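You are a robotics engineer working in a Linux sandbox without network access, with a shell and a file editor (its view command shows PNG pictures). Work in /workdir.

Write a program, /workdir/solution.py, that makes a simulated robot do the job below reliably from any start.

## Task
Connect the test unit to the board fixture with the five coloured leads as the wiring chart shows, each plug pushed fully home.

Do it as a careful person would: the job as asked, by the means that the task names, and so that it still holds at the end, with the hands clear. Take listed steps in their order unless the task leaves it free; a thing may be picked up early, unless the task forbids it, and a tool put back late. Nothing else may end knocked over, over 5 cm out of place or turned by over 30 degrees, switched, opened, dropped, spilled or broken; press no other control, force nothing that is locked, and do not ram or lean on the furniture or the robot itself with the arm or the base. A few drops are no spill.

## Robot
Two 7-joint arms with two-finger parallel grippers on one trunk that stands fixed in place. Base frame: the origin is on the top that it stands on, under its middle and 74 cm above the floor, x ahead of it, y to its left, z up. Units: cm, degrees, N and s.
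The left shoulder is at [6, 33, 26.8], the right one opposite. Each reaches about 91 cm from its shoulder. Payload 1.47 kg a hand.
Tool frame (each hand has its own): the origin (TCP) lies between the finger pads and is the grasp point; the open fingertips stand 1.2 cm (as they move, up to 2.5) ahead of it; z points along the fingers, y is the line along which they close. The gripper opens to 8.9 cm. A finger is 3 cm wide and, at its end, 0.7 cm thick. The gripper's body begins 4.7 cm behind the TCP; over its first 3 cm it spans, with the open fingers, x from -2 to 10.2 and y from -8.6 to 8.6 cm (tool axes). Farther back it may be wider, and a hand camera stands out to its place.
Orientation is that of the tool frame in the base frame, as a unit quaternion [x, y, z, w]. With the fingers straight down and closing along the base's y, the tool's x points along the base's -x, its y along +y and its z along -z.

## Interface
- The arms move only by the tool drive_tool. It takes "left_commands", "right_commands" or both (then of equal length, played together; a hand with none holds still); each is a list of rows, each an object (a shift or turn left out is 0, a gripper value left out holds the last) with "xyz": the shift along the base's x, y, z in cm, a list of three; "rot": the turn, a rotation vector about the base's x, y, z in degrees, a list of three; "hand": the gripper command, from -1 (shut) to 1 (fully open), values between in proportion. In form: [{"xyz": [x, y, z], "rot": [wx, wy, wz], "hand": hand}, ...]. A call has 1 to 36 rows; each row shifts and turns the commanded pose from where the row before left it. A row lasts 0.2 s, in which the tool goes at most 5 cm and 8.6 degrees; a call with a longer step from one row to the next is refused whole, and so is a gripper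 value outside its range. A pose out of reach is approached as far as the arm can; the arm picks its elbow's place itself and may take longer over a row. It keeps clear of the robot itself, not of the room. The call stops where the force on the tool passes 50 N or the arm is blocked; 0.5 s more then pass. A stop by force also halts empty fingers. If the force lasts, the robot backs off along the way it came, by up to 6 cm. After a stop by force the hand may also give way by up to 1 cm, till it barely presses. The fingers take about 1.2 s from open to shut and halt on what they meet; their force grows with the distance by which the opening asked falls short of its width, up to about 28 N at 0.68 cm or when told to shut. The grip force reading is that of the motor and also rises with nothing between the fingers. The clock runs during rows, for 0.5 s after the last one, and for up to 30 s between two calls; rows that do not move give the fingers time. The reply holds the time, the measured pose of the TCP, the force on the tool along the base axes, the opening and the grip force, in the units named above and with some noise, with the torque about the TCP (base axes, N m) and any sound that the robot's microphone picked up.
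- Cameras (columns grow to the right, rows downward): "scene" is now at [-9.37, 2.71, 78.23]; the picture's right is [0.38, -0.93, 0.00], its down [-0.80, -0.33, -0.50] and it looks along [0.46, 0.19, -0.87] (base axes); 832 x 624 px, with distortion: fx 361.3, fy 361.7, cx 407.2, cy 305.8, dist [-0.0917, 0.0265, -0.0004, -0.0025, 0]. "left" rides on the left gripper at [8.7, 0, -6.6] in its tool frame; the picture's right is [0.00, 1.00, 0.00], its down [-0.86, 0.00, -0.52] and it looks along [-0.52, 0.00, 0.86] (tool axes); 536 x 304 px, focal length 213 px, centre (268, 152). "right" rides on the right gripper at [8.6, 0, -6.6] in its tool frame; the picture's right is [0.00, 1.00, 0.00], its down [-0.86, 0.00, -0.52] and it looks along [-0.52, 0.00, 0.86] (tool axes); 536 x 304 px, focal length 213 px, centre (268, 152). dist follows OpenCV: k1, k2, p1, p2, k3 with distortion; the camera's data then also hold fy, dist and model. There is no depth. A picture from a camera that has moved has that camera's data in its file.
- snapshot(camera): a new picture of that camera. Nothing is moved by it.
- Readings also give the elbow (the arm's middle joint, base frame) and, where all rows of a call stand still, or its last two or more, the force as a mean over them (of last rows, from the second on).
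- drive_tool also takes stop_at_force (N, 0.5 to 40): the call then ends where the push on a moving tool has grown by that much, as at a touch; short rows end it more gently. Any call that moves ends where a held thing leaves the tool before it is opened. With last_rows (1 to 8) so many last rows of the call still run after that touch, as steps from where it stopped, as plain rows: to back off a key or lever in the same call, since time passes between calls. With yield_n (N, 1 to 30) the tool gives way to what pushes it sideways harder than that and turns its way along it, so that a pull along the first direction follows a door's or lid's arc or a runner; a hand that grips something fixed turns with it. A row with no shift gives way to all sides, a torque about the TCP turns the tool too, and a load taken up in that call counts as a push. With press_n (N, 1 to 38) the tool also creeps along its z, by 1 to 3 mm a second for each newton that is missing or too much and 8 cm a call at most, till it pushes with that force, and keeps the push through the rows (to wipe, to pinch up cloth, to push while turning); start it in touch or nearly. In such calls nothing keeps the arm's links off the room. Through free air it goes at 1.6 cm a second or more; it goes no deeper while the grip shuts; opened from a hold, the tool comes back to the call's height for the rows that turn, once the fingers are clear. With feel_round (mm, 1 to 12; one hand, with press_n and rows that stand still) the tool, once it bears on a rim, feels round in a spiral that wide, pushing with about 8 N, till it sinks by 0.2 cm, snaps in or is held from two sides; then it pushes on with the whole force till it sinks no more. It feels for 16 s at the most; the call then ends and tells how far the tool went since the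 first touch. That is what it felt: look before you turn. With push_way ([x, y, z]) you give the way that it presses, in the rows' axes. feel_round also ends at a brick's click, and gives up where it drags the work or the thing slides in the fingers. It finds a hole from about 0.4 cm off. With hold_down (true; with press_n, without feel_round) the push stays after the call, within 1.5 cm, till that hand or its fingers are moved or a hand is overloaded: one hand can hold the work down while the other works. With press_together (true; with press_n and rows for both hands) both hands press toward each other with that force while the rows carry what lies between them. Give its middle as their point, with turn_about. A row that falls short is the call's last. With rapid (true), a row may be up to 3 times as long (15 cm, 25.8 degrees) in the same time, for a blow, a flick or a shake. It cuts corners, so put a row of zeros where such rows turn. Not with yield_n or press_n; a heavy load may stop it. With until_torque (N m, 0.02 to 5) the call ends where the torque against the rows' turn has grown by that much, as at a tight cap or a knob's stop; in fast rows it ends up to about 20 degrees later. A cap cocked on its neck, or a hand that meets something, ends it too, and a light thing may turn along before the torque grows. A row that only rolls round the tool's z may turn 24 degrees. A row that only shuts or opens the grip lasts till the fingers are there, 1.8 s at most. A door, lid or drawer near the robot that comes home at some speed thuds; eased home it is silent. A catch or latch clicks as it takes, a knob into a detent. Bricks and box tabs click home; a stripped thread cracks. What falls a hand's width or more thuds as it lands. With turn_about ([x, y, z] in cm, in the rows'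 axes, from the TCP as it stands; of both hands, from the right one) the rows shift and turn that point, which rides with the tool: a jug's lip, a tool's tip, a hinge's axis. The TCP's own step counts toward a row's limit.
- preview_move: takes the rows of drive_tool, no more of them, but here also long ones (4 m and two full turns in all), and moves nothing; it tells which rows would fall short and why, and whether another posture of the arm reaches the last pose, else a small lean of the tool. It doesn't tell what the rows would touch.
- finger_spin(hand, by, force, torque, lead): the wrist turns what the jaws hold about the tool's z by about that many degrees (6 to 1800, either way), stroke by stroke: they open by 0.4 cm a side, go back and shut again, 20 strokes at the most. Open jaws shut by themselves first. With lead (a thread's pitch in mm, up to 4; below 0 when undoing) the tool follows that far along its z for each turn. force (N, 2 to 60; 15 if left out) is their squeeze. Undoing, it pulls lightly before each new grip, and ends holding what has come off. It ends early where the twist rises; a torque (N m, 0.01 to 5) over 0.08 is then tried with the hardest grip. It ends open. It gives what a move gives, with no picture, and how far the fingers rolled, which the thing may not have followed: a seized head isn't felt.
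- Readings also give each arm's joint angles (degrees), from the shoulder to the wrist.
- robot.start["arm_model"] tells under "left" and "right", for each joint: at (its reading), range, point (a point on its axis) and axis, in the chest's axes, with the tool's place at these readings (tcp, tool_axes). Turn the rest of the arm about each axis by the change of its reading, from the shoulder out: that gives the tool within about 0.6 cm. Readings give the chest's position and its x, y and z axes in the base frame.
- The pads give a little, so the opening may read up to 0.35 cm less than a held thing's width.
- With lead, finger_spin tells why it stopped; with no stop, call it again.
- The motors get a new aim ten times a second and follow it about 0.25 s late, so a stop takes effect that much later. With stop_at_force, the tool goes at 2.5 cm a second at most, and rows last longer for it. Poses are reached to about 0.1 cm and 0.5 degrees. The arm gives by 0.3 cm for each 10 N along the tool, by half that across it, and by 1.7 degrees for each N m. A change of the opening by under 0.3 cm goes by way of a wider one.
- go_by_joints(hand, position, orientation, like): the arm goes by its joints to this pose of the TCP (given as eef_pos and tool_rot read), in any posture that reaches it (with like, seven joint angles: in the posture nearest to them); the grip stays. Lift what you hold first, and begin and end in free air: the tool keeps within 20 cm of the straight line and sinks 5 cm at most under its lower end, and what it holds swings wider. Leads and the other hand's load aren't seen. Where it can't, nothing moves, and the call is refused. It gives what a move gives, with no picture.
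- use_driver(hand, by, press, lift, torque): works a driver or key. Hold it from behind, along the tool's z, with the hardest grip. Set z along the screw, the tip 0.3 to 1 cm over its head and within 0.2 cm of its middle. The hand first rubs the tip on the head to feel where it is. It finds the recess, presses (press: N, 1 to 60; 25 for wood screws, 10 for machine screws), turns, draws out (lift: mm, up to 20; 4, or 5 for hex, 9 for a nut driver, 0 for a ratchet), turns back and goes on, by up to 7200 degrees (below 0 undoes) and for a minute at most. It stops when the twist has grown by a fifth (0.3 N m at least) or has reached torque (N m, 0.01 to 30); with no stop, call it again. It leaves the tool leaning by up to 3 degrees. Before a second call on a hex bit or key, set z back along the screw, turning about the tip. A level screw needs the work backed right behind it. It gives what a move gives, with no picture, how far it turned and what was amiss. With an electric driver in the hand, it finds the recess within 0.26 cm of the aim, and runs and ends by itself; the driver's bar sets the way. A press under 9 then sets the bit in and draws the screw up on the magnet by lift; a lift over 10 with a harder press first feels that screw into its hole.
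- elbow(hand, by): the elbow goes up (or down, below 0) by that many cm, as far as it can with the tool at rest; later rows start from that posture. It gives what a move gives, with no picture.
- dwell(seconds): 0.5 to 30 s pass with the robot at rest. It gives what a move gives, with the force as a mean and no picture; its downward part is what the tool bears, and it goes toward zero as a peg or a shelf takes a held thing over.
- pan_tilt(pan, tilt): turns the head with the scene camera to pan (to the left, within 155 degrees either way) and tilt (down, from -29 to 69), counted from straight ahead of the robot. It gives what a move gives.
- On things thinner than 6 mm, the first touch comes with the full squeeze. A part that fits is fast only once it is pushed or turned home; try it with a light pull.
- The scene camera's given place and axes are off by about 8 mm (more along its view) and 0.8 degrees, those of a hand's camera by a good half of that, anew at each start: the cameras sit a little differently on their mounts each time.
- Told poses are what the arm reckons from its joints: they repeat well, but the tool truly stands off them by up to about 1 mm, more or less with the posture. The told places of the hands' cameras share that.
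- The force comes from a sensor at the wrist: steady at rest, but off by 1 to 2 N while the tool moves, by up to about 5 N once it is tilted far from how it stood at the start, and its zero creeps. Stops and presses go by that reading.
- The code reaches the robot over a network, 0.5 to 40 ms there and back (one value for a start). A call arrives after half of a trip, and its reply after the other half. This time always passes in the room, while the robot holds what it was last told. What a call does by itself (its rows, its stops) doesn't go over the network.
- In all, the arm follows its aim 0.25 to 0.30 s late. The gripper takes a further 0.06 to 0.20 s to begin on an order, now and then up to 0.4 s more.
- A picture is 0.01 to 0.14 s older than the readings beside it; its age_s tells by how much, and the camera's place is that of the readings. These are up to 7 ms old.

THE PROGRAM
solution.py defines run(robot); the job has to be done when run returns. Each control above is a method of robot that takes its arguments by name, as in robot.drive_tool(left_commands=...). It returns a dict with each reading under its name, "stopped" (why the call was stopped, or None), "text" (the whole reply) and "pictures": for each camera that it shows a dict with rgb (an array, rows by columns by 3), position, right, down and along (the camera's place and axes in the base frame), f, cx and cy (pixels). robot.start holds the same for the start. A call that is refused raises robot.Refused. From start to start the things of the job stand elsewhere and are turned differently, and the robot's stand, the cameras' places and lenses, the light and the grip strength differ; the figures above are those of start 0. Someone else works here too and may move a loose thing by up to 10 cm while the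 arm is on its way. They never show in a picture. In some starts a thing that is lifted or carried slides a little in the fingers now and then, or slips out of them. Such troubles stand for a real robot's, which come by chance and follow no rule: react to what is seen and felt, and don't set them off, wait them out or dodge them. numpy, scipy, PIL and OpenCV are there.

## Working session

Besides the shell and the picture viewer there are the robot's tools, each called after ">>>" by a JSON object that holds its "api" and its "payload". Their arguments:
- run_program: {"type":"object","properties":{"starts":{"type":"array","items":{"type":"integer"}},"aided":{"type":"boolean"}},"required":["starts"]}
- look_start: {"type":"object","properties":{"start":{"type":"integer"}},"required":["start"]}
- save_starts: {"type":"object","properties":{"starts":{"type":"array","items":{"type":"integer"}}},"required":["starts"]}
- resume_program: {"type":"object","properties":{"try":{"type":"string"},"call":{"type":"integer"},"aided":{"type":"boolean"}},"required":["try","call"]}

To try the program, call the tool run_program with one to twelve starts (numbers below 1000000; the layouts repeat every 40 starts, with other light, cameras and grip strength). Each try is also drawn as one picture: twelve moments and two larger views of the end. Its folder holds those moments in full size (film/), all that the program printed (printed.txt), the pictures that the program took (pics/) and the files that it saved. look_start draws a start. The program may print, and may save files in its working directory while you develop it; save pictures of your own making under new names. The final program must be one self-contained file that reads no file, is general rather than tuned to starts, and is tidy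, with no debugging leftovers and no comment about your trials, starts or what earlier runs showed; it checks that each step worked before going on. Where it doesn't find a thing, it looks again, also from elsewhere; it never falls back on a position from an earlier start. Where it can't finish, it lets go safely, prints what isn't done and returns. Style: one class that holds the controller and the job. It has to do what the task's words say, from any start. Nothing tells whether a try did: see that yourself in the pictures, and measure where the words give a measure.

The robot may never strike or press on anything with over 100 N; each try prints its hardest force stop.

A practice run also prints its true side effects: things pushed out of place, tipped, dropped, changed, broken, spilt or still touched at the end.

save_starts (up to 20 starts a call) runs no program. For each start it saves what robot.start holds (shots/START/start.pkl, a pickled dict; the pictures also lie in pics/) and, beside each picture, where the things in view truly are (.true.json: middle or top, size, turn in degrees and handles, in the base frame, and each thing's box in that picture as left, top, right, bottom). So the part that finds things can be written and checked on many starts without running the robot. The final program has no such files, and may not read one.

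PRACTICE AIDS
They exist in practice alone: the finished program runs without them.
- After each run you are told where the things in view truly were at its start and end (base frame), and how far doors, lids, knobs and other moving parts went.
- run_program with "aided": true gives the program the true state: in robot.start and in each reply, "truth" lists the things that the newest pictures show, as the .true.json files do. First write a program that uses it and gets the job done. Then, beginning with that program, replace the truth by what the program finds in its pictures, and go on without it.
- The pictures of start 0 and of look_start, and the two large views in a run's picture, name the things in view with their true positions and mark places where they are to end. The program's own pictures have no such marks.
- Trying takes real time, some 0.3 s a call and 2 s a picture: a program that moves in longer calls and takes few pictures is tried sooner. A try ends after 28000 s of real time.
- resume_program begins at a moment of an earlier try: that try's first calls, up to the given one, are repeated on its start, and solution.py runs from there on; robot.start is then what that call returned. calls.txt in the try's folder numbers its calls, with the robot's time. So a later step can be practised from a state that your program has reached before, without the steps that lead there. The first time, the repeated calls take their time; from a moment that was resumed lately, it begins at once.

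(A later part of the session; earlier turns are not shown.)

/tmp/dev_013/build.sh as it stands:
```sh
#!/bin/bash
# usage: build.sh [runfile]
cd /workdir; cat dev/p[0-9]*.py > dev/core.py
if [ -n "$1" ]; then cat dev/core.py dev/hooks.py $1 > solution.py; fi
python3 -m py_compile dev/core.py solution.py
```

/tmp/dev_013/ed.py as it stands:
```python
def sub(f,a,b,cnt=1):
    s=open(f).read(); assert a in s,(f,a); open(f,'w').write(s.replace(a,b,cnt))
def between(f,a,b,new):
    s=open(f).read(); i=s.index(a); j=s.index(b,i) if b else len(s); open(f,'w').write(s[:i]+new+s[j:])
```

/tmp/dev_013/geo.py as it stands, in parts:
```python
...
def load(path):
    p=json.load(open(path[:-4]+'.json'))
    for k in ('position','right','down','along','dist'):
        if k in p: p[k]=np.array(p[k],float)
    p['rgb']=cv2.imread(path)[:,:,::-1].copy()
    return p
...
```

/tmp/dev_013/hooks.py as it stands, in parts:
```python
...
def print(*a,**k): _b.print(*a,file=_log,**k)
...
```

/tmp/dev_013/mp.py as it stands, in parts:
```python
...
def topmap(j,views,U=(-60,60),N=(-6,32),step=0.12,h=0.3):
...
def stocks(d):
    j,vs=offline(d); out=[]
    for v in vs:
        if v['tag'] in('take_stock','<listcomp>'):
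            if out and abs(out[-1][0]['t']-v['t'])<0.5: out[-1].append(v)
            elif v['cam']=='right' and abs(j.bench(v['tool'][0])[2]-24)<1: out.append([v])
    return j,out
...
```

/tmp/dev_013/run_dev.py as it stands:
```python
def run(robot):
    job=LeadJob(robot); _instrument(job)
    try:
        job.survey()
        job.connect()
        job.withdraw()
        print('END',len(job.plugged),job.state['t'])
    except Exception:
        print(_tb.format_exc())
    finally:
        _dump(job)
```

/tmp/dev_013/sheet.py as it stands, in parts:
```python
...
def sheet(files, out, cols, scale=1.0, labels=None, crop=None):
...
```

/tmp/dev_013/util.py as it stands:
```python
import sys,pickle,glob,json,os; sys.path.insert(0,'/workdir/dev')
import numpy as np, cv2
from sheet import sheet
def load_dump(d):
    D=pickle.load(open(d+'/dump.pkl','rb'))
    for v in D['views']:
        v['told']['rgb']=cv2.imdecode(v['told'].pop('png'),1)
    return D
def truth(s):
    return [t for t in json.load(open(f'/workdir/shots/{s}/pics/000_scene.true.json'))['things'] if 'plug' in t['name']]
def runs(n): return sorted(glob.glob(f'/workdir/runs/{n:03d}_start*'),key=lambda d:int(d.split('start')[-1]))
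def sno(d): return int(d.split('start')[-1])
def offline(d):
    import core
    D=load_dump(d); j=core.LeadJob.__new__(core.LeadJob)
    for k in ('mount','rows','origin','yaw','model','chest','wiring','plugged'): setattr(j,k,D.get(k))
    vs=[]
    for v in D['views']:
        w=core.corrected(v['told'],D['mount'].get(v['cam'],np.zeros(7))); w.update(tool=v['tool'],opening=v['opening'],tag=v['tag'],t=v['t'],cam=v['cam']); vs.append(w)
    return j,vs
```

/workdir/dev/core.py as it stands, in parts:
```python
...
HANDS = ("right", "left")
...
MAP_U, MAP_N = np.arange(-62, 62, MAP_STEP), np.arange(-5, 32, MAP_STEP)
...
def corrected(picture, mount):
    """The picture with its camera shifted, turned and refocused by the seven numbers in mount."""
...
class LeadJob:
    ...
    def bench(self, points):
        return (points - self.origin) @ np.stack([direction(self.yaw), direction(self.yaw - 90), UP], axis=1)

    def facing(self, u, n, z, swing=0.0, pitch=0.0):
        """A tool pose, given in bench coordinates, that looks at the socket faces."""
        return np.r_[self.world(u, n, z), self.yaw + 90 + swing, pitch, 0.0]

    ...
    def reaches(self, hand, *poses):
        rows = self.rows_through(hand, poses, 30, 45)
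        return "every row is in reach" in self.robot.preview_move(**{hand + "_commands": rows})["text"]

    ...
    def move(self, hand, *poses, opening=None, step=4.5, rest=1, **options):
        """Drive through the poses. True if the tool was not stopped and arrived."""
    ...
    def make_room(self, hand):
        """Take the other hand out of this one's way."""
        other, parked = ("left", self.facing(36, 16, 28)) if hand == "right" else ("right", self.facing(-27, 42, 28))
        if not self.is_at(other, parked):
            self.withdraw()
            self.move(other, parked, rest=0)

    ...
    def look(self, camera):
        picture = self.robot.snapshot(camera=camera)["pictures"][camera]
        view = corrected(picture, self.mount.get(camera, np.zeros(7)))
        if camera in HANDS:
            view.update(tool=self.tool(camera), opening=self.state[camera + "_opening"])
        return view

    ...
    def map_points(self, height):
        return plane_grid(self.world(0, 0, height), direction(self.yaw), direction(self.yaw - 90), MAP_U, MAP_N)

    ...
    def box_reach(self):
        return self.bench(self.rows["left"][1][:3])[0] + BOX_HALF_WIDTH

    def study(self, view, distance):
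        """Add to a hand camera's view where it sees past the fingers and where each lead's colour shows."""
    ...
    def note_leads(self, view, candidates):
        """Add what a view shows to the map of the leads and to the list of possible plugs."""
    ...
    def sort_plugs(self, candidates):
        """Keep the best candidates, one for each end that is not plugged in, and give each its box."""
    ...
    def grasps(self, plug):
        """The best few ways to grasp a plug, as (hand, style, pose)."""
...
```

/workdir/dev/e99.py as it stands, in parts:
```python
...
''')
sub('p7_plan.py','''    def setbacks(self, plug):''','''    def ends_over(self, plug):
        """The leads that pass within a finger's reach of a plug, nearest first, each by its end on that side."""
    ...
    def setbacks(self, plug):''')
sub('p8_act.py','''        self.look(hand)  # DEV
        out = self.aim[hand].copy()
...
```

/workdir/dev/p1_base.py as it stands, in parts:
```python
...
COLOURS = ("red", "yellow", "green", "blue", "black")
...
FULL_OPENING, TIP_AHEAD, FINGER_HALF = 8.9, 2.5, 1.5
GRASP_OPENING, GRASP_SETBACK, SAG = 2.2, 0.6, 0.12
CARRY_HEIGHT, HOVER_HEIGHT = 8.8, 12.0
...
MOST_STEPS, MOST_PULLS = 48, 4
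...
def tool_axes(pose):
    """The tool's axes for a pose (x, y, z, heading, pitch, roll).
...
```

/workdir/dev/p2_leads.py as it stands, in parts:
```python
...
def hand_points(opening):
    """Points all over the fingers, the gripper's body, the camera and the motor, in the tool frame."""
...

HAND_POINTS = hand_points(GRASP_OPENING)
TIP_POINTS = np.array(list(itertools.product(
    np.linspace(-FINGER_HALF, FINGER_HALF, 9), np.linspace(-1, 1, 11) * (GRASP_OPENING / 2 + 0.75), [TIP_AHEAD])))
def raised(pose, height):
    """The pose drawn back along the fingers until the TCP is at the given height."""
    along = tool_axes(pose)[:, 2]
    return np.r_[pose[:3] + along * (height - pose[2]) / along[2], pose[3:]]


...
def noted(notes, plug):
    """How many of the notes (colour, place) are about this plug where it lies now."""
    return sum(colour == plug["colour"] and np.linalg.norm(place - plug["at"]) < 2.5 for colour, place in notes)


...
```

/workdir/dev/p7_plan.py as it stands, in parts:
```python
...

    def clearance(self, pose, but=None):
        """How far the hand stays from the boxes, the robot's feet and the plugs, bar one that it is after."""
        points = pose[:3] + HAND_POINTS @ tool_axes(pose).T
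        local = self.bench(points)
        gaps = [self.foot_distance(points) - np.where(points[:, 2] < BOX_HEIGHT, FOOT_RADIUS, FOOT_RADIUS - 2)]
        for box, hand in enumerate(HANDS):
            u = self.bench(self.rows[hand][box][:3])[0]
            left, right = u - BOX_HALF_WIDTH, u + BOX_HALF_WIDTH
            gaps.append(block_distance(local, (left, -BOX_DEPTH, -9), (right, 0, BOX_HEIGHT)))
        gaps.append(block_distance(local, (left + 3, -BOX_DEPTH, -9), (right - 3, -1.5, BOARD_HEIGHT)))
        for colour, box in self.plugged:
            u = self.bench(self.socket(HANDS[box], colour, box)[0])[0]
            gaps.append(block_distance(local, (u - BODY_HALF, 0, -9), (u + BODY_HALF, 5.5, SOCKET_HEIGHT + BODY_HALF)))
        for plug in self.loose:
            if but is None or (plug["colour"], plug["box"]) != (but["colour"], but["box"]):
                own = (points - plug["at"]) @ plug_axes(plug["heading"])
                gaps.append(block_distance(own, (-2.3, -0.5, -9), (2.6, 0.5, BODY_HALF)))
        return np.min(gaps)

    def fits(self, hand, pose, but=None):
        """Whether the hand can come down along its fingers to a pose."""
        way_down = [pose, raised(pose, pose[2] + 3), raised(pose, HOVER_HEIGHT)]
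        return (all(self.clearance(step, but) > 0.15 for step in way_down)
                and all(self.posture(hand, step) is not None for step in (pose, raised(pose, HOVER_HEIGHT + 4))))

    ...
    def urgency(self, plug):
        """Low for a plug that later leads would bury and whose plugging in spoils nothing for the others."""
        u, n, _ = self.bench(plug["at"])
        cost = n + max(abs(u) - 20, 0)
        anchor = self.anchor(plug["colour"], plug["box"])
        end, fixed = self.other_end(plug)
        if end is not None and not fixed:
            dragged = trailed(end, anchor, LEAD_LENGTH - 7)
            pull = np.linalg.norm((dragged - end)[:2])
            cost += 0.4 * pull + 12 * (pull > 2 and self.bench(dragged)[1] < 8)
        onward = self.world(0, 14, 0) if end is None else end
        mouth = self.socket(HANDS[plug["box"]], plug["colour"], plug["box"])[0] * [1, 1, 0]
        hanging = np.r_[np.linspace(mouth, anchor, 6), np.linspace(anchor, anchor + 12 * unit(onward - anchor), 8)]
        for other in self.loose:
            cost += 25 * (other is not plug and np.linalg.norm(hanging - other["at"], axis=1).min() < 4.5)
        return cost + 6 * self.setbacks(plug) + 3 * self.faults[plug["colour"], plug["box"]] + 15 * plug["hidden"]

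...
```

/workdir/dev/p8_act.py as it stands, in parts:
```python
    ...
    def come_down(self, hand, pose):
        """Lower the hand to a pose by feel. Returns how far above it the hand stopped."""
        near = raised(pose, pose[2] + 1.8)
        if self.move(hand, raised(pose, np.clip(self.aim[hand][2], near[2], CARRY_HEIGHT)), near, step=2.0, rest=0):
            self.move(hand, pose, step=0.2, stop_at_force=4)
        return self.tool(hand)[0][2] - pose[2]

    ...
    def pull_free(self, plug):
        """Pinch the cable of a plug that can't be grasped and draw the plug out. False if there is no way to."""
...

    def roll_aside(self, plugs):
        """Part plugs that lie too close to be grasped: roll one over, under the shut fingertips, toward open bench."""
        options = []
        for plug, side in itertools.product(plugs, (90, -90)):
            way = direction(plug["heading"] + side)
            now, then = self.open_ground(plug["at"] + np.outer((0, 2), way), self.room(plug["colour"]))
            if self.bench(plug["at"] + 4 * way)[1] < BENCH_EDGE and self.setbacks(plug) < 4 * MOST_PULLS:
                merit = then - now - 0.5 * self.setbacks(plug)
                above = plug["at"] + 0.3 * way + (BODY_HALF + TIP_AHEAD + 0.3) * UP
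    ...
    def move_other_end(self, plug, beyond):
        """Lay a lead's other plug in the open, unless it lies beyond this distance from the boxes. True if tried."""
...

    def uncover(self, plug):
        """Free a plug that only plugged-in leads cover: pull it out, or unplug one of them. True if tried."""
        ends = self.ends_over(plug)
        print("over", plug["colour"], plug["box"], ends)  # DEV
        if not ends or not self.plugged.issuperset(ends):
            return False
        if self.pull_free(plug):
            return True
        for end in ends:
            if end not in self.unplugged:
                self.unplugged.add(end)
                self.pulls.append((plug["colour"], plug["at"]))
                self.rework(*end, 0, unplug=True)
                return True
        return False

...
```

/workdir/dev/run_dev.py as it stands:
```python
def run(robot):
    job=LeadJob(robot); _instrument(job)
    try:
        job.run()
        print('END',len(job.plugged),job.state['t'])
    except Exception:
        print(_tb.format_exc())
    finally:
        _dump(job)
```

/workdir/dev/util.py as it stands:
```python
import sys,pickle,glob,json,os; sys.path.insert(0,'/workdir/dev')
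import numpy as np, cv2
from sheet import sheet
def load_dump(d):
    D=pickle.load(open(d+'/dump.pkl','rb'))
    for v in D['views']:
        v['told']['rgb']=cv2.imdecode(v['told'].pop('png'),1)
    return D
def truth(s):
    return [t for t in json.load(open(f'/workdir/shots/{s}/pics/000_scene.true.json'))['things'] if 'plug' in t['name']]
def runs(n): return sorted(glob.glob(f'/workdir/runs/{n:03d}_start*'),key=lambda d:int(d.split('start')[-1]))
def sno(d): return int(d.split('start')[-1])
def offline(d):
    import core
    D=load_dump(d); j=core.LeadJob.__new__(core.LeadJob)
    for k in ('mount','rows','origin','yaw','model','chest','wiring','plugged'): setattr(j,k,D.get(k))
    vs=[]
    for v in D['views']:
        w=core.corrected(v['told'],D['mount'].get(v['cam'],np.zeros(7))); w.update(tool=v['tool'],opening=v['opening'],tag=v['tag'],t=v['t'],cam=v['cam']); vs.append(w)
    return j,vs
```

View /workdir/view/a.png

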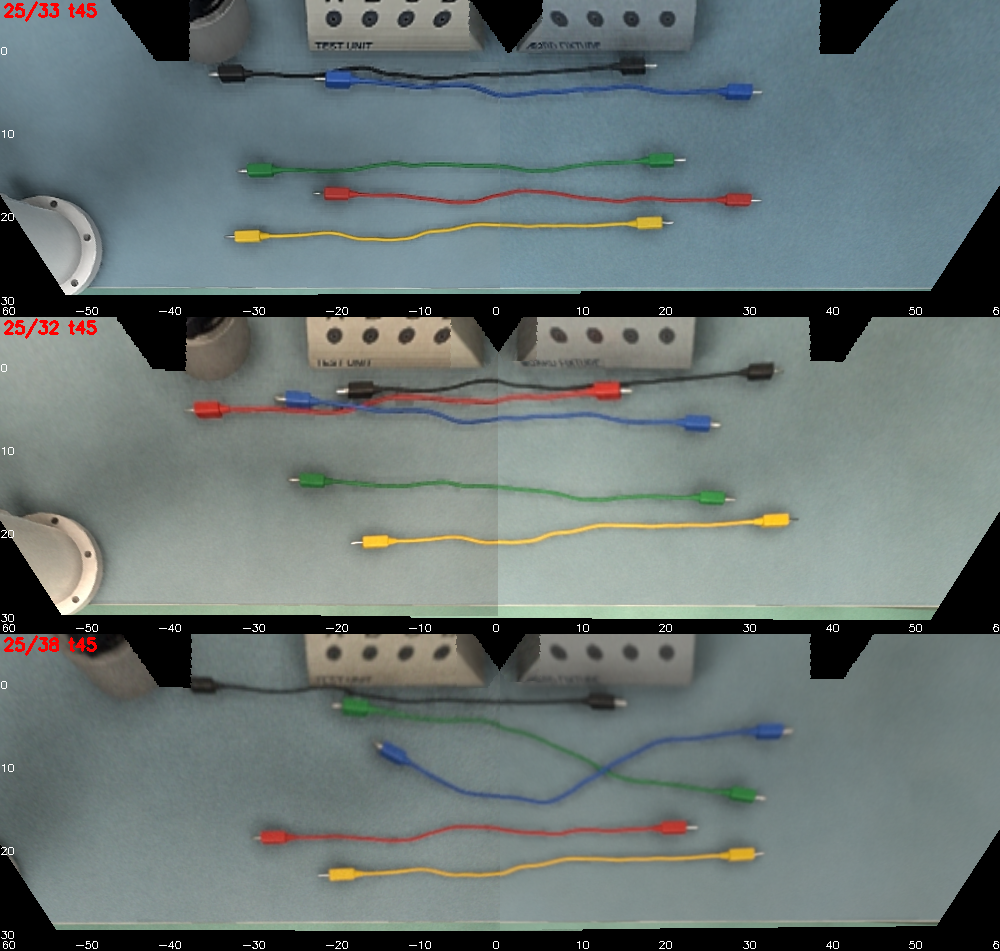

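```bash
cd /workdir/dev; cat ../runs/024_start38/pics/039_right.json 2>/dev/null | head -c 900; echo; ls ../runs/024_start38/pics | grep png | tr '\n' ' ' | head -c 400; echo; cat > mp2.py <<'E'
# mp2.py run start calib_run : maps of all stock views of a clean run
from util import *
from core import *
from mp import topmap
from PIL import Image
r,s,c=sys.argv[1:4]
j,vs=offline(f'/workdir/runs/{int(c):03d}_start{s}')
d=f'/workdir/runs/{int(r):03d}_start{s}'
ref={h:[v for v in vs if v['cam']==h and v['tag'] in('take_stock','<listcomp>')][0] for h in HANDS}
times=[float(l.split()[1]) for l in open(d+'/calls.txt') if 'snapshot' in l]
fs=[f for f in sorted(glob.glob(d+'/pics/*.json')) if not os.path.basename(f).startswith('000') and 'true' not in f]
S=[];last=None
for f,t in zip(fs,times):
    h='left' if 'left' in os.path.basename(f) else 'right'
    J=json.load(open(f)); pos=np.array(J['position'])
    if np.linalg.norm(pos-ref[h]['told']['position'])<1 and t>40:
        told=dict(ref[h]['told'],rgb=np.array(Image.open(f[:-5]+'.png').convert('RGB')),**{k:np.array(J[k]) for k in('position','right','down','along')})
        v=corrected(told,j.mount[h]); v.update(tool=ref[h]['tool'],opening=ref[h]['opening'],t=t)
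        if h=='right': S.append([v])
        elif S: S[-1].append(v)
lo,hi=(float(x) for x in sys.argv[4:6]) if len(sys.argv)>4 else (0,1e9)
S=[x for x in S if lo<=x[0]['t']<=hi]
print([round(x[0]['t']) for x in S])
sheet([topmap(j,x,U=(-45,45),N=(-4,29),step=0.18) for x in S],'/workdir/view/a.png',3,1,[f"t{x[0]['t']:.0f}" for x in S])
E
python3 mp2.py 24 38 25
```

```text
000_left.png 000_right.png 000_scene.png 003_right.png 009_right.png 011_right.png 014_right.png 016_right.png 019_right.png 022_left.png 024_left.png 027_left.png 029_left.png 032_left.png 037_left.png 040_right.png 041_left.png 047_right.png 061_right.png 062_left.png 067_left.png 076_right.png 077_left.png 082_left.png 094_right.png 095_left.png 100_right.png 105_right.png 118_right.png 119_lef
[46, 89, 112, 148, 184, 228, 270, 310, 353, 399, 414, 454, 467, 510, 554, 617, 668, 735, 800, 843, 858, 884, 943, 1021]
```

View /workdir/view/a.png

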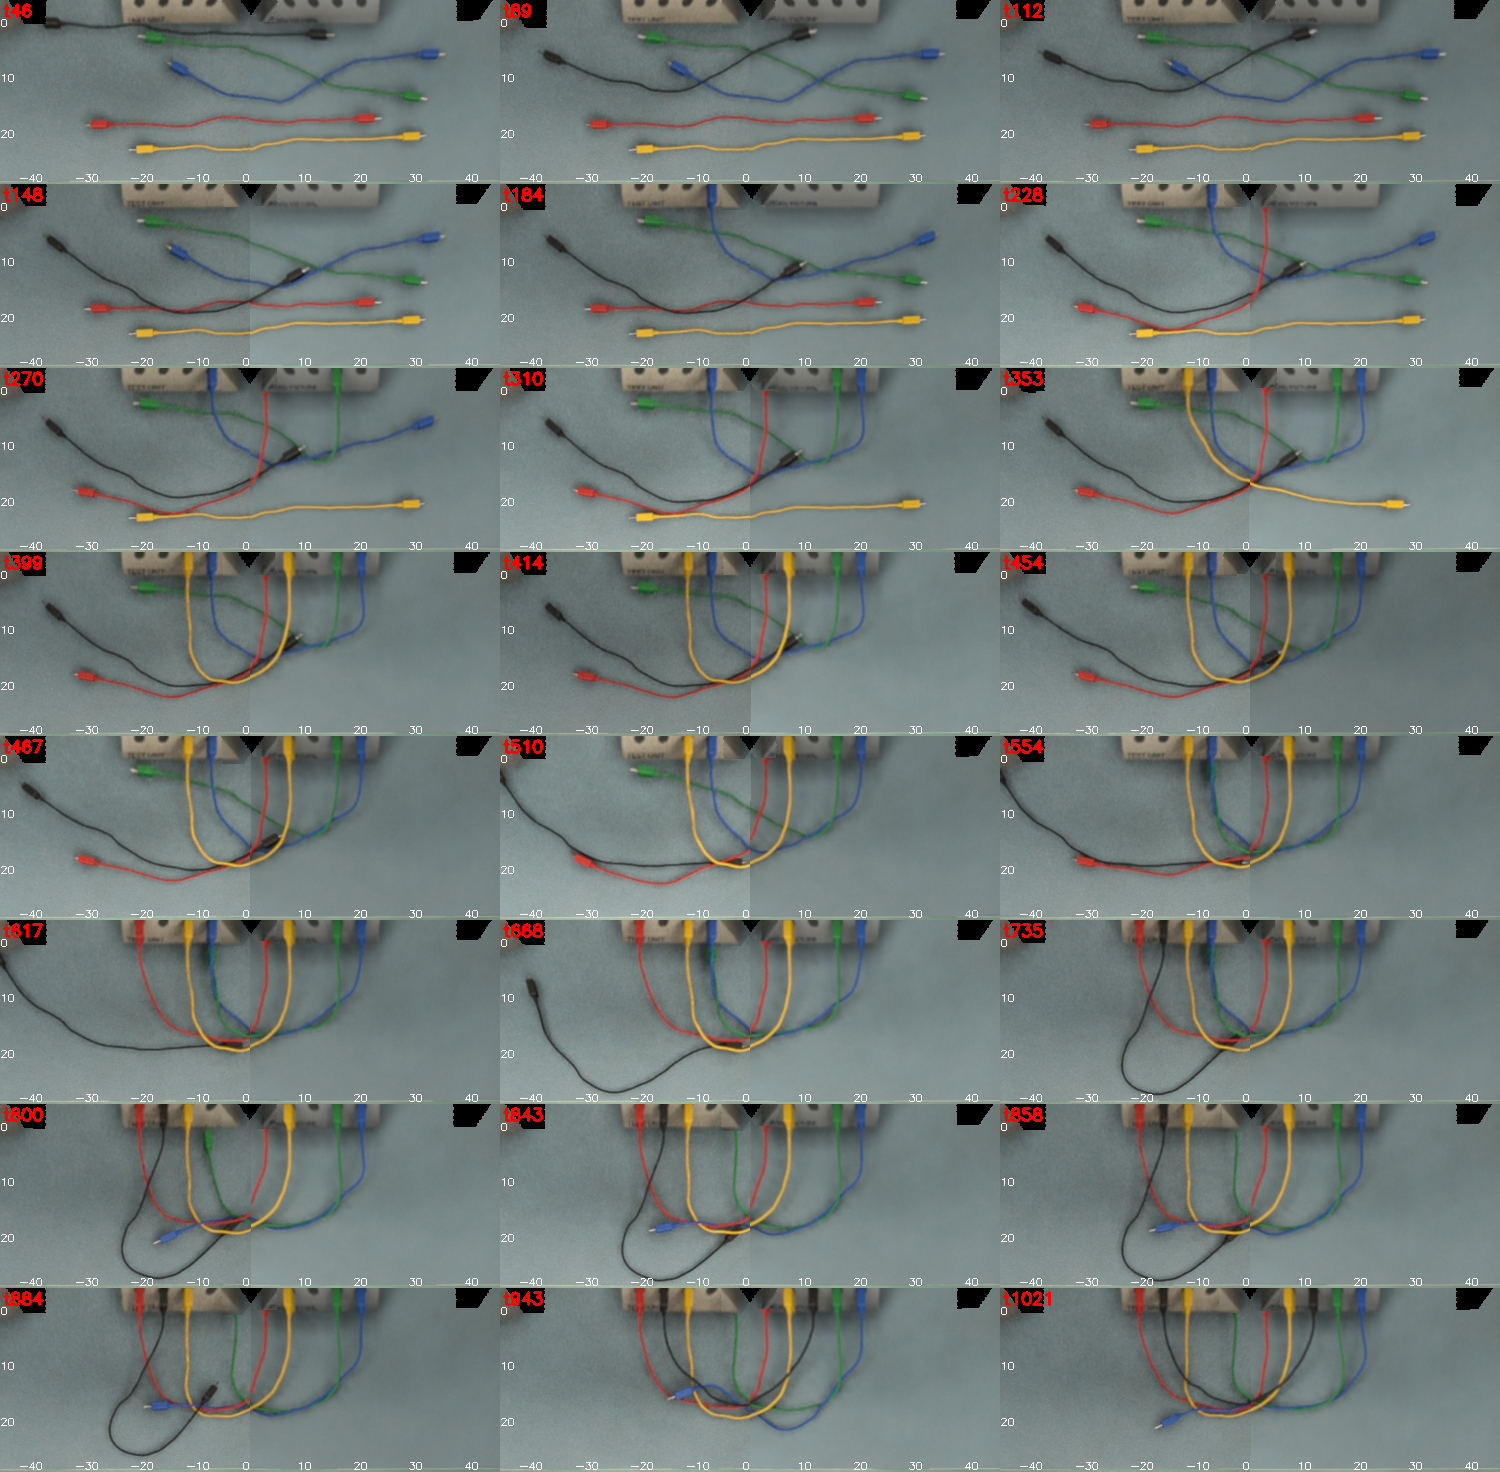

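```bash
cd /workdir/dev; python3 mp2.py 24 32 25
```

```text
[45, 86, 125, 166, 215, 230, 260, 287, 324, 362, 401, 437, 507, 552, 615, 648, 684, 721, 749, 788, 834, 872]
```

View /workdir/view/a.png

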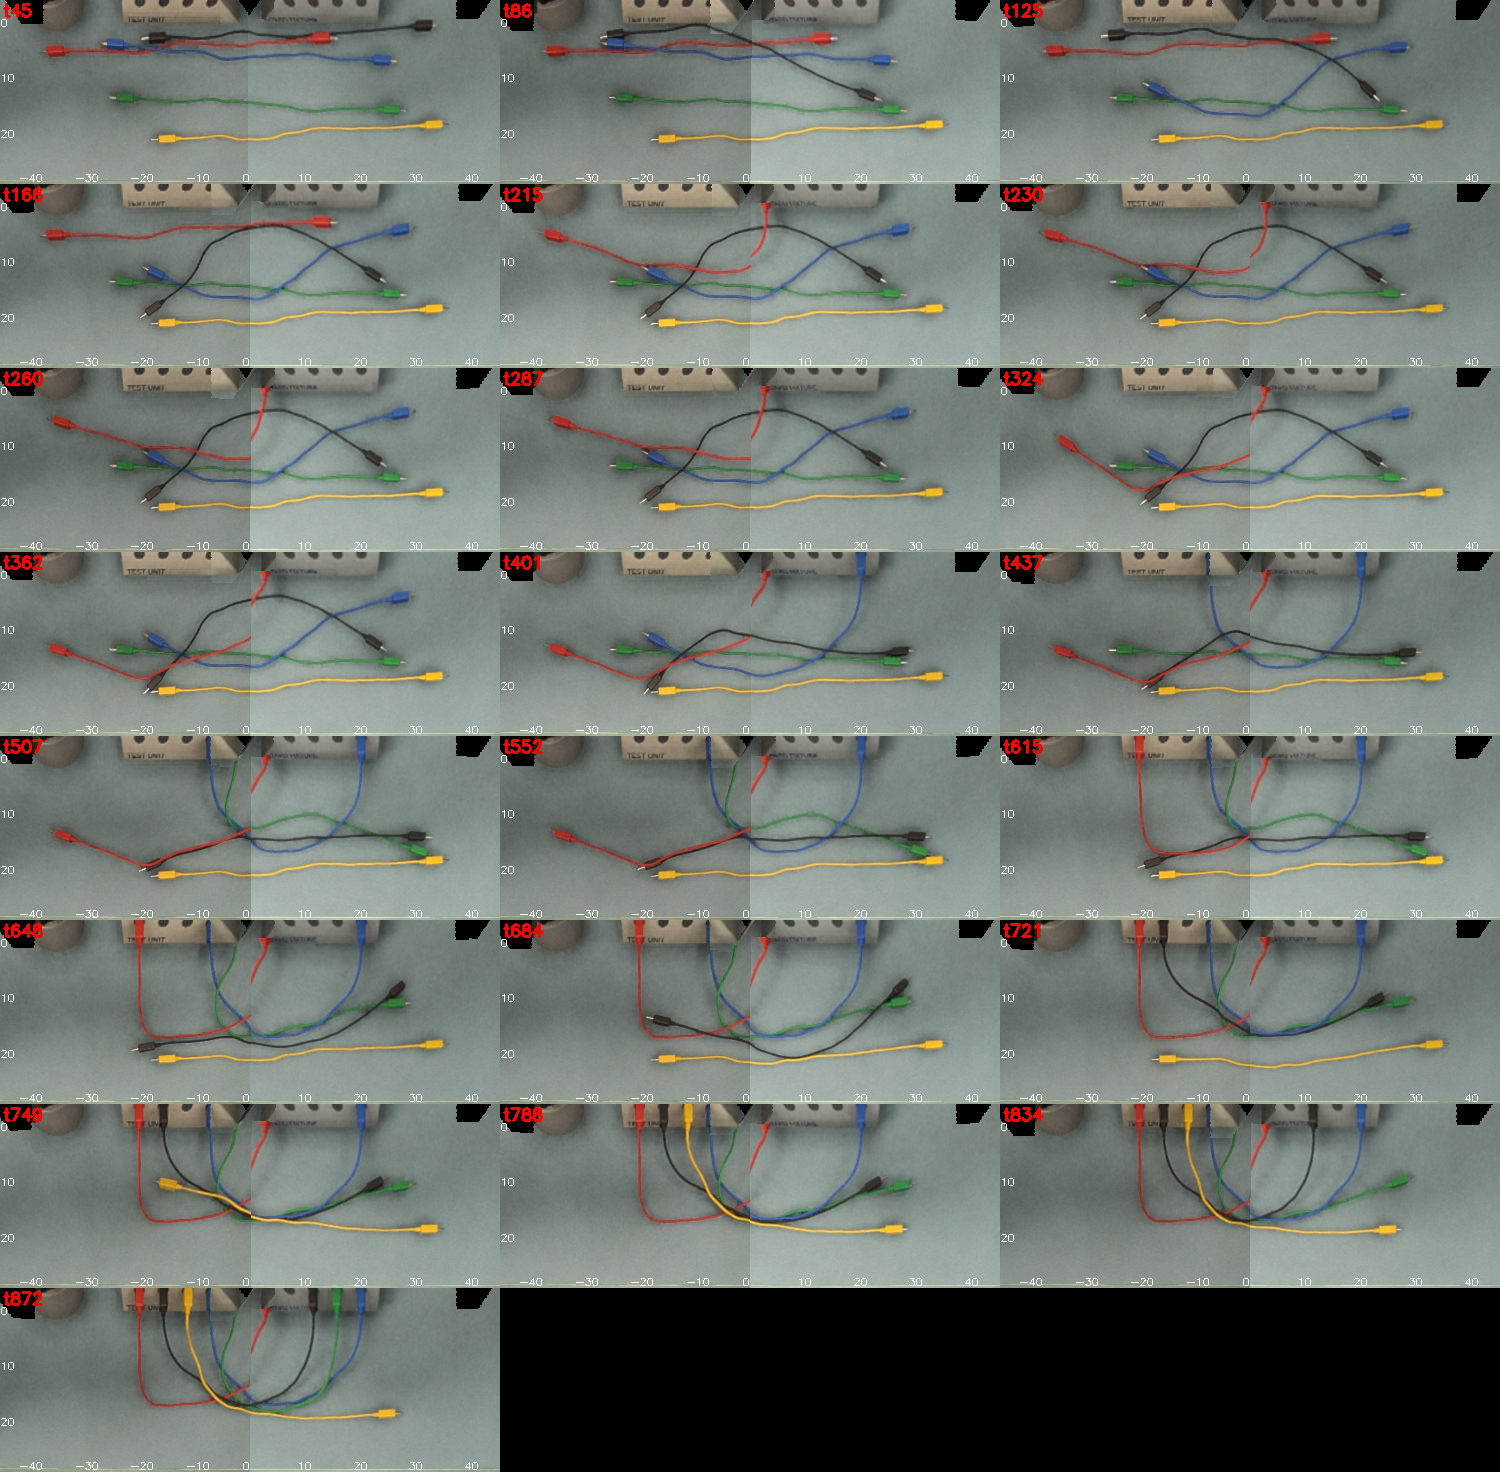

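```bash
cd /workdir/dev; cat ed.py; grep -n "HAND_POINTS\|def fits\|def clearance" p*.py; cat > e100.py <<'E'
from ed import *
sub('p2_leads.py','HAND_POINTS = hand_points(GRASP_OPENING)\n','HAND_POINTS = {opening: hand_points(opening) for opening in (0, GRASP_OPENING)}\n')
sub('p7_plan.py','def clearance(self, pose, but=None):','def clearance(self, pose, but=None, opening=GRASP_OPENING):')
sub('p7_plan.py','pose[:3] + HAND_POINTS @ tool_axes(pose).T','pose[:3] + HAND_POINTS[opening] @ tool_axes(pose).T')
sub('p7_plan.py','def fits(self, hand, pose, but=None):','def fits(self, hand, pose, but=None, opening=GRASP_OPENING):')
sub('p7_plan.py','self.clearance(step, but) > 0.15 for step','self.clearance(step, but, opening) > 0.15 for step')
s=open('p7_plan.py').read().rstrip('\n')+'\n'
s+='''
    def sweeps(self, plug):
        """Strokes of the shut fingertips from behind a plug's cable out from the boxes, as (hand, first pose, last)."""
        def with_edge_at(u, n, side, lean):
            pose = self.facing(u, n, 0.12, 90 * side) - [0, 0, 0, 0, 0, lean * side]
            return pose - np.r_[tool_axes(pose) @ [0, 0.75 * side, TIP_AHEAD], 0, 0, 0]

        cells = self.bench(self.map_points(0))
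        own = cells[self.layers[COLOURS.index(plug["colour"])] > 0.5]
        leads = cells[self.layers.max(axis=0) > 0.5]
        for u in sorted(np.arange(-24, 25, 1.5), key=lambda u: abs(u - self.bench(plug["at"])[0])):
            cable, others = (spots[(np.abs(spots[:, 0] - u) < FINGER_HALF) & (spots[:, 1] < 7), 1] for spots in (own, leads))
            if len(cable) < 20:
                continue
            for lean, side, hand in itertools.product((20, 28, 36), (1, -1), HANDS[::-1 if u > -4 else 1]):
                pose = with_edge_at(u, np.percentile(others, 5) - 0.25, side, lean)
                goal = with_edge_at(u, 8.5, side, 0)
                if self.fits(hand, pose, opening=0) and self.fits(hand, goal, plug, opening=0):
                    yield hand, pose, goal
'''
open('p7_plan.py','w').write(s)
sub('p8_act.py','''    def roll_aside(self, plugs):''','''    def sweep_out(self, plug):
        """Sweep a lead that lies along the boxes' faces out to where it can be grasped. False if there is no way to."""
        if noted(self.pulls, plug) >= MOST_PULLS:
            return False
        for hand, pose, goal in itertools.islice(self.sweeps(plug), 12):
            self.make_room(hand)
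            if self.reaches(hand, raised(pose, HOVER_HEIGHT + 4), pose, goal):
                break
        else:
            return False
        print("SWEEP", plug["colour"], plug["box"], self.bench(plug["at"]).round(1), hand, self.bench(pose[:3]).round(1), pose[5], self.state["t"])  # DEV
        self.pulls.append((plug["colour"], plug["at"]))
        if self.move(hand, raised(pose, HOVER_HEIGHT + 4), raised(pose, HOVER_HEIGHT), opening=0, rest=2):
            if self.come_down(hand, pose) < 0.5:
                self.look(hand)  # DEV
                self.move(hand, goal, step=0.5, stop_at_force=8)
                self.look(hand)  # DEV
        self.move(hand, raised(self.aim[hand], CARRY_HEIGHT), opening=GRASP_OPENING)
        return True

    def roll_aside(self, plugs):''')
sub('p8_act.py','''            u, n, _ = self.bench(plug["at"])
            cornered = n < 9 and abs(u) < self.box_reach() + 3
            if cornered and (self.pull_free(plug) or not plug["graspable"] and self.move_other_end(plug, 9)):
                return True
            if self.uncover(plug):
                return True
''','''            if self.clear_corner(plug) or self.uncover(plug):
                return True
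''')
sub('p8_act.py','''    def uncover(self, plug):''','''    def clear_corner(self, plug):
        """Get a plug away from the boxes' faces before other leads hang over it. True if tried."""
        u, n, _ = self.bench(plug["at"])
        if n > 9 or abs(u) > self.box_reach() + 3:
            return False
        if SWEEP_FIRST and not plug["graspable"] and self.sweep_out(plug): return True  # DEV
        return self.pull_free(plug) or not plug["graspable"] and (self.move_other_end(plug, 9) or self.sweep_out(plug))

    def uncover(self, plug):''')
E
python3 e100.py; grep -n "DEV" p1_base.py; cat sl.py
```

```text
def sub(f,a,b,cnt=1):
    s=open(f).read(); assert a in s,(f,a); open(f,'w').write(s.replace(a,b,cnt))
def between(f,a,b,new):
    s=open(f).read(); i=s.index(a); j=s.index(b,i) if b else len(s); open(f,'w').write(s[:i]+new+s[j:])
p2_leads.py:41:HAND_POINTS = hand_points(GRASP_OPENING)
p7_plan.py:4:    def clearance(self, pose, but=None):
p7_plan.py:6:        points = pose[:3] + HAND_POINTS @ tool_axes(pose).T
p7_plan.py:23:    def fits(self, hand, pose, but=None):
# sl.py run [starts..] : compact log
import sys,re,glob
run=int(sys.argv[1]); want=sys.argv[2:]
for d in sorted(glob.glob(f'/workdir/runs/{run:03d}_start*'),key=lambda d:int(d.split('start')[-1])):
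    s=d.split('start')[-1]
    if want and s not in want: continue
    out=[];t=0;last=None
    for l in open(d+'/log.txt').read().split('\n'):
        m=re.match(r'\s*\[([\d.]+)\]',l)
        sq=lambda x:re.sub(r'\s+',' ',x).replace('[ ','[').replace(' ]',']')
        if m:
            t=float(m.group(1))
            for k in ('passed its limit','blocked','left the tool','pop','thud'):
                if k in l: out.append(f' !{k}@{t:.0f}')
            continue
        w=l.split()
        if not w or w[0] in('STOCK','rock','All'): continue
        if w[0]=='HANDLE': out.append(f"\n{t:.0f} H {w[1]}{w[2]} "+sq(' '.join(w[3:-1])).replace('(0, 0, 0)','').replace('right','R').replace('left','L'))
        elif w[0]=='closeup':
            if float(w[-2])<.8 or float(w[-1])>.05: out.append(f' cu{w[-2]}/{w[-1]}')
        elif w[0]=='push': out.append(' snap' if w[3]=='snap' else ' NO'+sq(l[l.index('['):l.index(']')+1]))
        elif w[0] in('PULL','ROLL'): out.append(f"\n{t:.0f} "+re.sub(r' (0\.6|2\.5|4\.)\]',']',sq(l)))
        elif w[0]=='seated':
            if float(w[3])>.25 and float(w[4])>.3 or .3<float(w[4])<.72: out.append(' '+l)
        elif w[0] in('chart','END') or l.startswith('Trace') : out.append('\n'+l)
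        else: out.append(' '+sq(l))
    txt=''.join(out); L=txt.split('\n')
    if not want:
        n=sum(bool(re.fullmatch(r'\d+ H \w+ \[[^]]*\] [RL] (\([^)]*\))? ?snap',x)) for x in L)
        L=[x for x in L if not re.fullmatch(r'\d+ H \w+ \[[^]]*\] [RL] (\([^)]*\))? ?snap',x) and not x.startswith('chart')]+[f'({n} plain)']
    print('==',s,'\n'.join(x[:200] for x in L[:32]))
```

```bash
cd /workdir/dev; sed -i "s/elif w\[0\] in('PULL','ROLL')/elif w[0] in('PULL','ROLL','SWEEP')/; s/if not w or w\[0\] in('STOCK','rock','All')/if not w or w[0] in('STOCK','rock','All','over')/" sl.py
echo 'SWEEP_FIRST=True' >> hooks.py; ./build.sh dev/run_dev.py; cat > t24.py <<'E'
from util import *
import core, collections, itertools, time
from core import *
from mp import stocks, topmap
ims=[]
for a in sys.argv[1:]:
    r,s=a.split(':'); j,S=stocks(f'/workdir/runs/{int(r):03d}_start{s}')
    j.plugged=set(); j.phantoms=[]; j.misses=[]; j.pulls=[]; j.bad_pinches=[]; j.faults=collections.Counter()
    j.layers=np.zeros((5,len(MAP_N),len(MAP_U)),np.float32); j.map_range=np.full(j.layers.shape[1:],np.inf); c=[]
    for v in S[0]: j.note_leads(j.study(v,33),c)
    j.sort_plugs(c)
    for p in j.loose:
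        b=j.bench(p['at'])
        if b[1]<6:
            t=time.process_time(); sw=list(itertools.islice(j.sweeps(p),1))
            print(s,p['colour'],b[:2].round(1),'grasp',bool(j.grasps(p)),[(h,j.bench(x[:3]).round(1),x[5].round()) for h,x,g in sw],round(time.process_time()-t,1))
    im=np.zeros(j.layers.shape[1:]+(3,),np.float32)+60
    for k,col in enumerate([(0,0,255),(0,255,255),(0,255,0),(255,80,0),(255,255,255)]): im[j.layers[k]>0.5]=col
    ims.append(im.astype(np.uint8)[:140])
sheet(ims,'/workdir/view/a.png',1,1.4,sys.argv[1:])
E
python3 t24.py 25:33 25:32 25:38 23:169 23:176 23:175
```

```text
33 blue [-19.5   3.7] grasp True [('right', array([-19.5,   2.6,   2.7]), np.float64(-28.0))] 0.2
33 blue [28.4  5.2] grasp True [('left', array([24. ,  4.5,  2.7]), np.float64(-20.0))] 0.3
33 black [-32.2   2.8] grasp False [('right', array([-18. ,   2.2,   2.7]), np.float64(-28.0))] 0.2
33 black [15.9  2.1] grasp False [('left', array([10.5,  2.2,  2.7]), np.float64(-28.0))] 0.3
32 red [-34.8   5.3] grasp False [('right', array([-24. ,   3.1,   2.7]), np.float64(-28.0))] 0.1
32 red [12.8  3.1] grasp True [('left', array([12. ,  2.2,  2.7]), np.float64(-28.0))] 0.2
32 blue [-24.1   4.1] grasp False [('right', array([-24. ,   3.1,   2.7]), np.float64(-28.0))] 0.1
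32 black [-16.8   3.1] grasp False [('right', array([-12. ,   2.6,   2.7]), np.float64(-28.0))] 0.3
32 black [31.   0.9] grasp True [('left', array([18. ,  2.2,  2.6]), np.float64(-36.0))] 0.4
38 green [-17.4   3. ] grasp True [] 0.3
38 blue [32.   5.9] grasp True [('left', array([19.5,  6.5,  2.7]), np.float64(-20.0))] 0.2
38 black [-35.7   0.4] grasp True [('left', array([-1.5,  2.2,  2.7]), np.float64(-28.0))] 0.8
38 black [12.3  2.3] grasp False [('left', array([7.5, 2.4, 2.6]), np.float64(-36.0))] 0.3
169 blue [-19.7   4.6] grasp True [('right', array([-19.5,   3.7,   2.7]), np.float64(-28.0))] 0.3
169 blue [28.2  5.9] grasp True [('left', array([19.5,  2.3,  2.7]), np.float64(-28.0))] 0.4
169 black [24.1  1.8] grasp False [('left', array([19.5,  2.3,  2.7]), np.float64(-28.0))] 0.3
176 blue [-33.1  -0.4] grasp True [('right', array([-12. ,   2.5,   2.7]), np.float64(-28.0))] 0.5
176 blue [14.3  3.9] grasp True [('left', array([15. ,  2.9,  2.7]), np.float64(-28.0))] 0.2
176 black [-33.9   4.8] grasp True [] 0.4
175 green [-11.5   4.3] grasp False [('right', array([-12. ,   3.2,   2.7]), np.float64(-28.0))] 0.1
175 blue [-19.4   4.9] grasp True [('right', array([-19.5,   3.5,   2.7]), np.float64(-20.0))] 0.2
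175 black [-31.8   5.3] grasp True [('right', array([-21. ,   3.5,   2.7]), np.float64(-20.0))] 0.3
```

View /workdir/view/a.png

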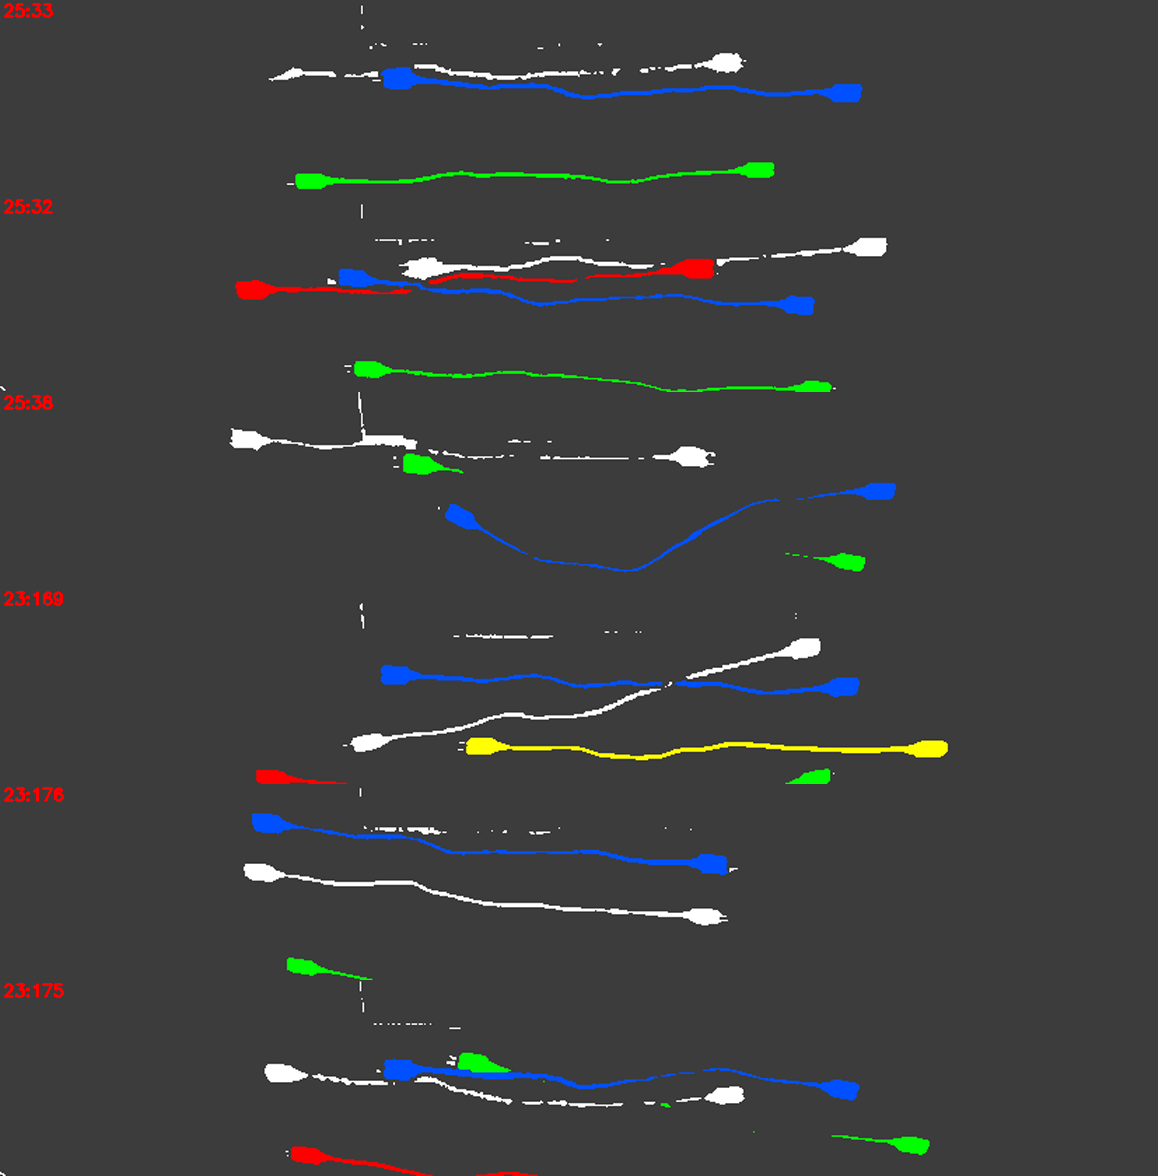

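```bash
cd /workdir/dev; cat > e101.py <<'E'
from ed import *
between('p7_plan.py','        cells = self.bench(self.map_points(0))\n',"            if len(cable) < 20:",'''        cells = self.bench(self.map_points(0))
        marks = (self.layers > 0.4) & (cells[..., 1] > 0.3) & (cells[..., 1] < 7)
        for u in sorted(np.arange(-24, 25, 1.5), key=lambda u: abs(u - self.bench(plug["at"])[0])):
            in_line = marks & (np.abs(cells[..., 0] - u) < FINGER_HALF)
''')
sub('p7_plan.py',"            if len(cable) < 20:\n                continue\n","""            if in_line[COLOURS.index(plug["colour"])].sum() < 15:
                continue
            behind = np.percentile(cells[in_line.any(axis=0), 1], 5) - 0.25
""")
sub('p7_plan.py',"""                pose = with_edge_at(u, np.percentile(others, 5) - 0.25, side, lean)
                goal = with_edge_at(u, 8.5, side, 0)
""","""                pose, goal = with_edge_at(u, behind, side, lean), with_edge_at(u, 8.5, side, 0)
""")
E
python3 e101.py; ./build.sh dev/run_dev.py; python3 t24.py 25:33 25:32 25:38 23:169 23:176 23:175 | grep False; tail -22 p7_plan.py
```

```text
33 black [-32.2   2.8] grasp False [('right', array([-24. ,   3.1,   2.7]), np.float64(-28.0))] 0.1
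33 black [15.9  2.1] grasp False [('left', array([10.5,  2.2,  2.7]), np.float64(-28.0))] 0.3
32 red [-34.8   5.3] grasp False [('right', array([-24. ,   3.2,   2.7]), np.float64(-28.0))] 0.1
32 blue [-24.1   4.1] grasp False [('right', array([-24. ,   3.2,   2.7]), np.float64(-28.0))] 0.1
32 black [-16.8   3.1] grasp False [('right', array([-18. ,   2.2,   2.7]), np.float64(-28.0))] 0.1
38 black [12.3  2.3] grasp False [('left', array([7.5, 2.4, 2.6]), np.float64(-36.0))] 0.4
169 black [24.1  1.8] grasp False [('left', array([19.5,  2.3,  2.7]), np.float64(-28.0))] 0.3
175 green [-11.5   4.3] grasp False [('right', array([-12. ,   3.2,   2.7]), np.float64(-28.0))] 0.1
            for hand, flip in itertools.product(hands, (0, 180)):
                pose = self.lowered(np.r_[near.mean(axis=0), bearing(ways[0]) + flip, 0, 0], room, 0.0)
                if pose[2] < TIP_AHEAD + 0.1 and self.fits(hand, pose):
                    yield hand, pose

    def sweeps(self, plug):
        """Strokes of the shut fingertips from behind a plug's cable out from the boxes, as (hand, first pose, last)."""
        def with_edge_at(u, n, side, lean):
            pose = self.facing(u, n, 0.12, 90 * side) - [0, 0, 0, 0, 0, lean * side]
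            return pose - np.r_[tool_axes(pose) @ [0, 0.75 * side, TIP_AHEAD], 0, 0, 0]

        cells = self.bench(self.map_points(0))
        marks = (self.layers > 0.4) & (cells[..., 1] > 0.3) & (cells[..., 1] < 7)
        for u in sorted(np.arange(-24, 25, 1.5), key=lambda u: abs(u - self.bench(plug["at"])[0])):
            in_line = marks & (np.abs(cells[..., 0] - u) < FINGER_HALF)
            if in_line[COLOURS.index(plug["colour"])].sum() < 15:
                continue
            behind = np.percentile(cells[in_line.any(axis=0), 1], 5) - 0.25
            for lean, side, hand in itertools.product((20, 28, 36), (1, -1), HANDS[::-1 if u > -4 else 1]):
                pose, goal = with_edge_at(u, behind, side, lean), with_edge_at(u, 8.5, side, 0)
                if self.fits(hand, pose, opening=0) and self.fits(hand, goal, plug, opening=0):
                    yield hand, pose, goal
```

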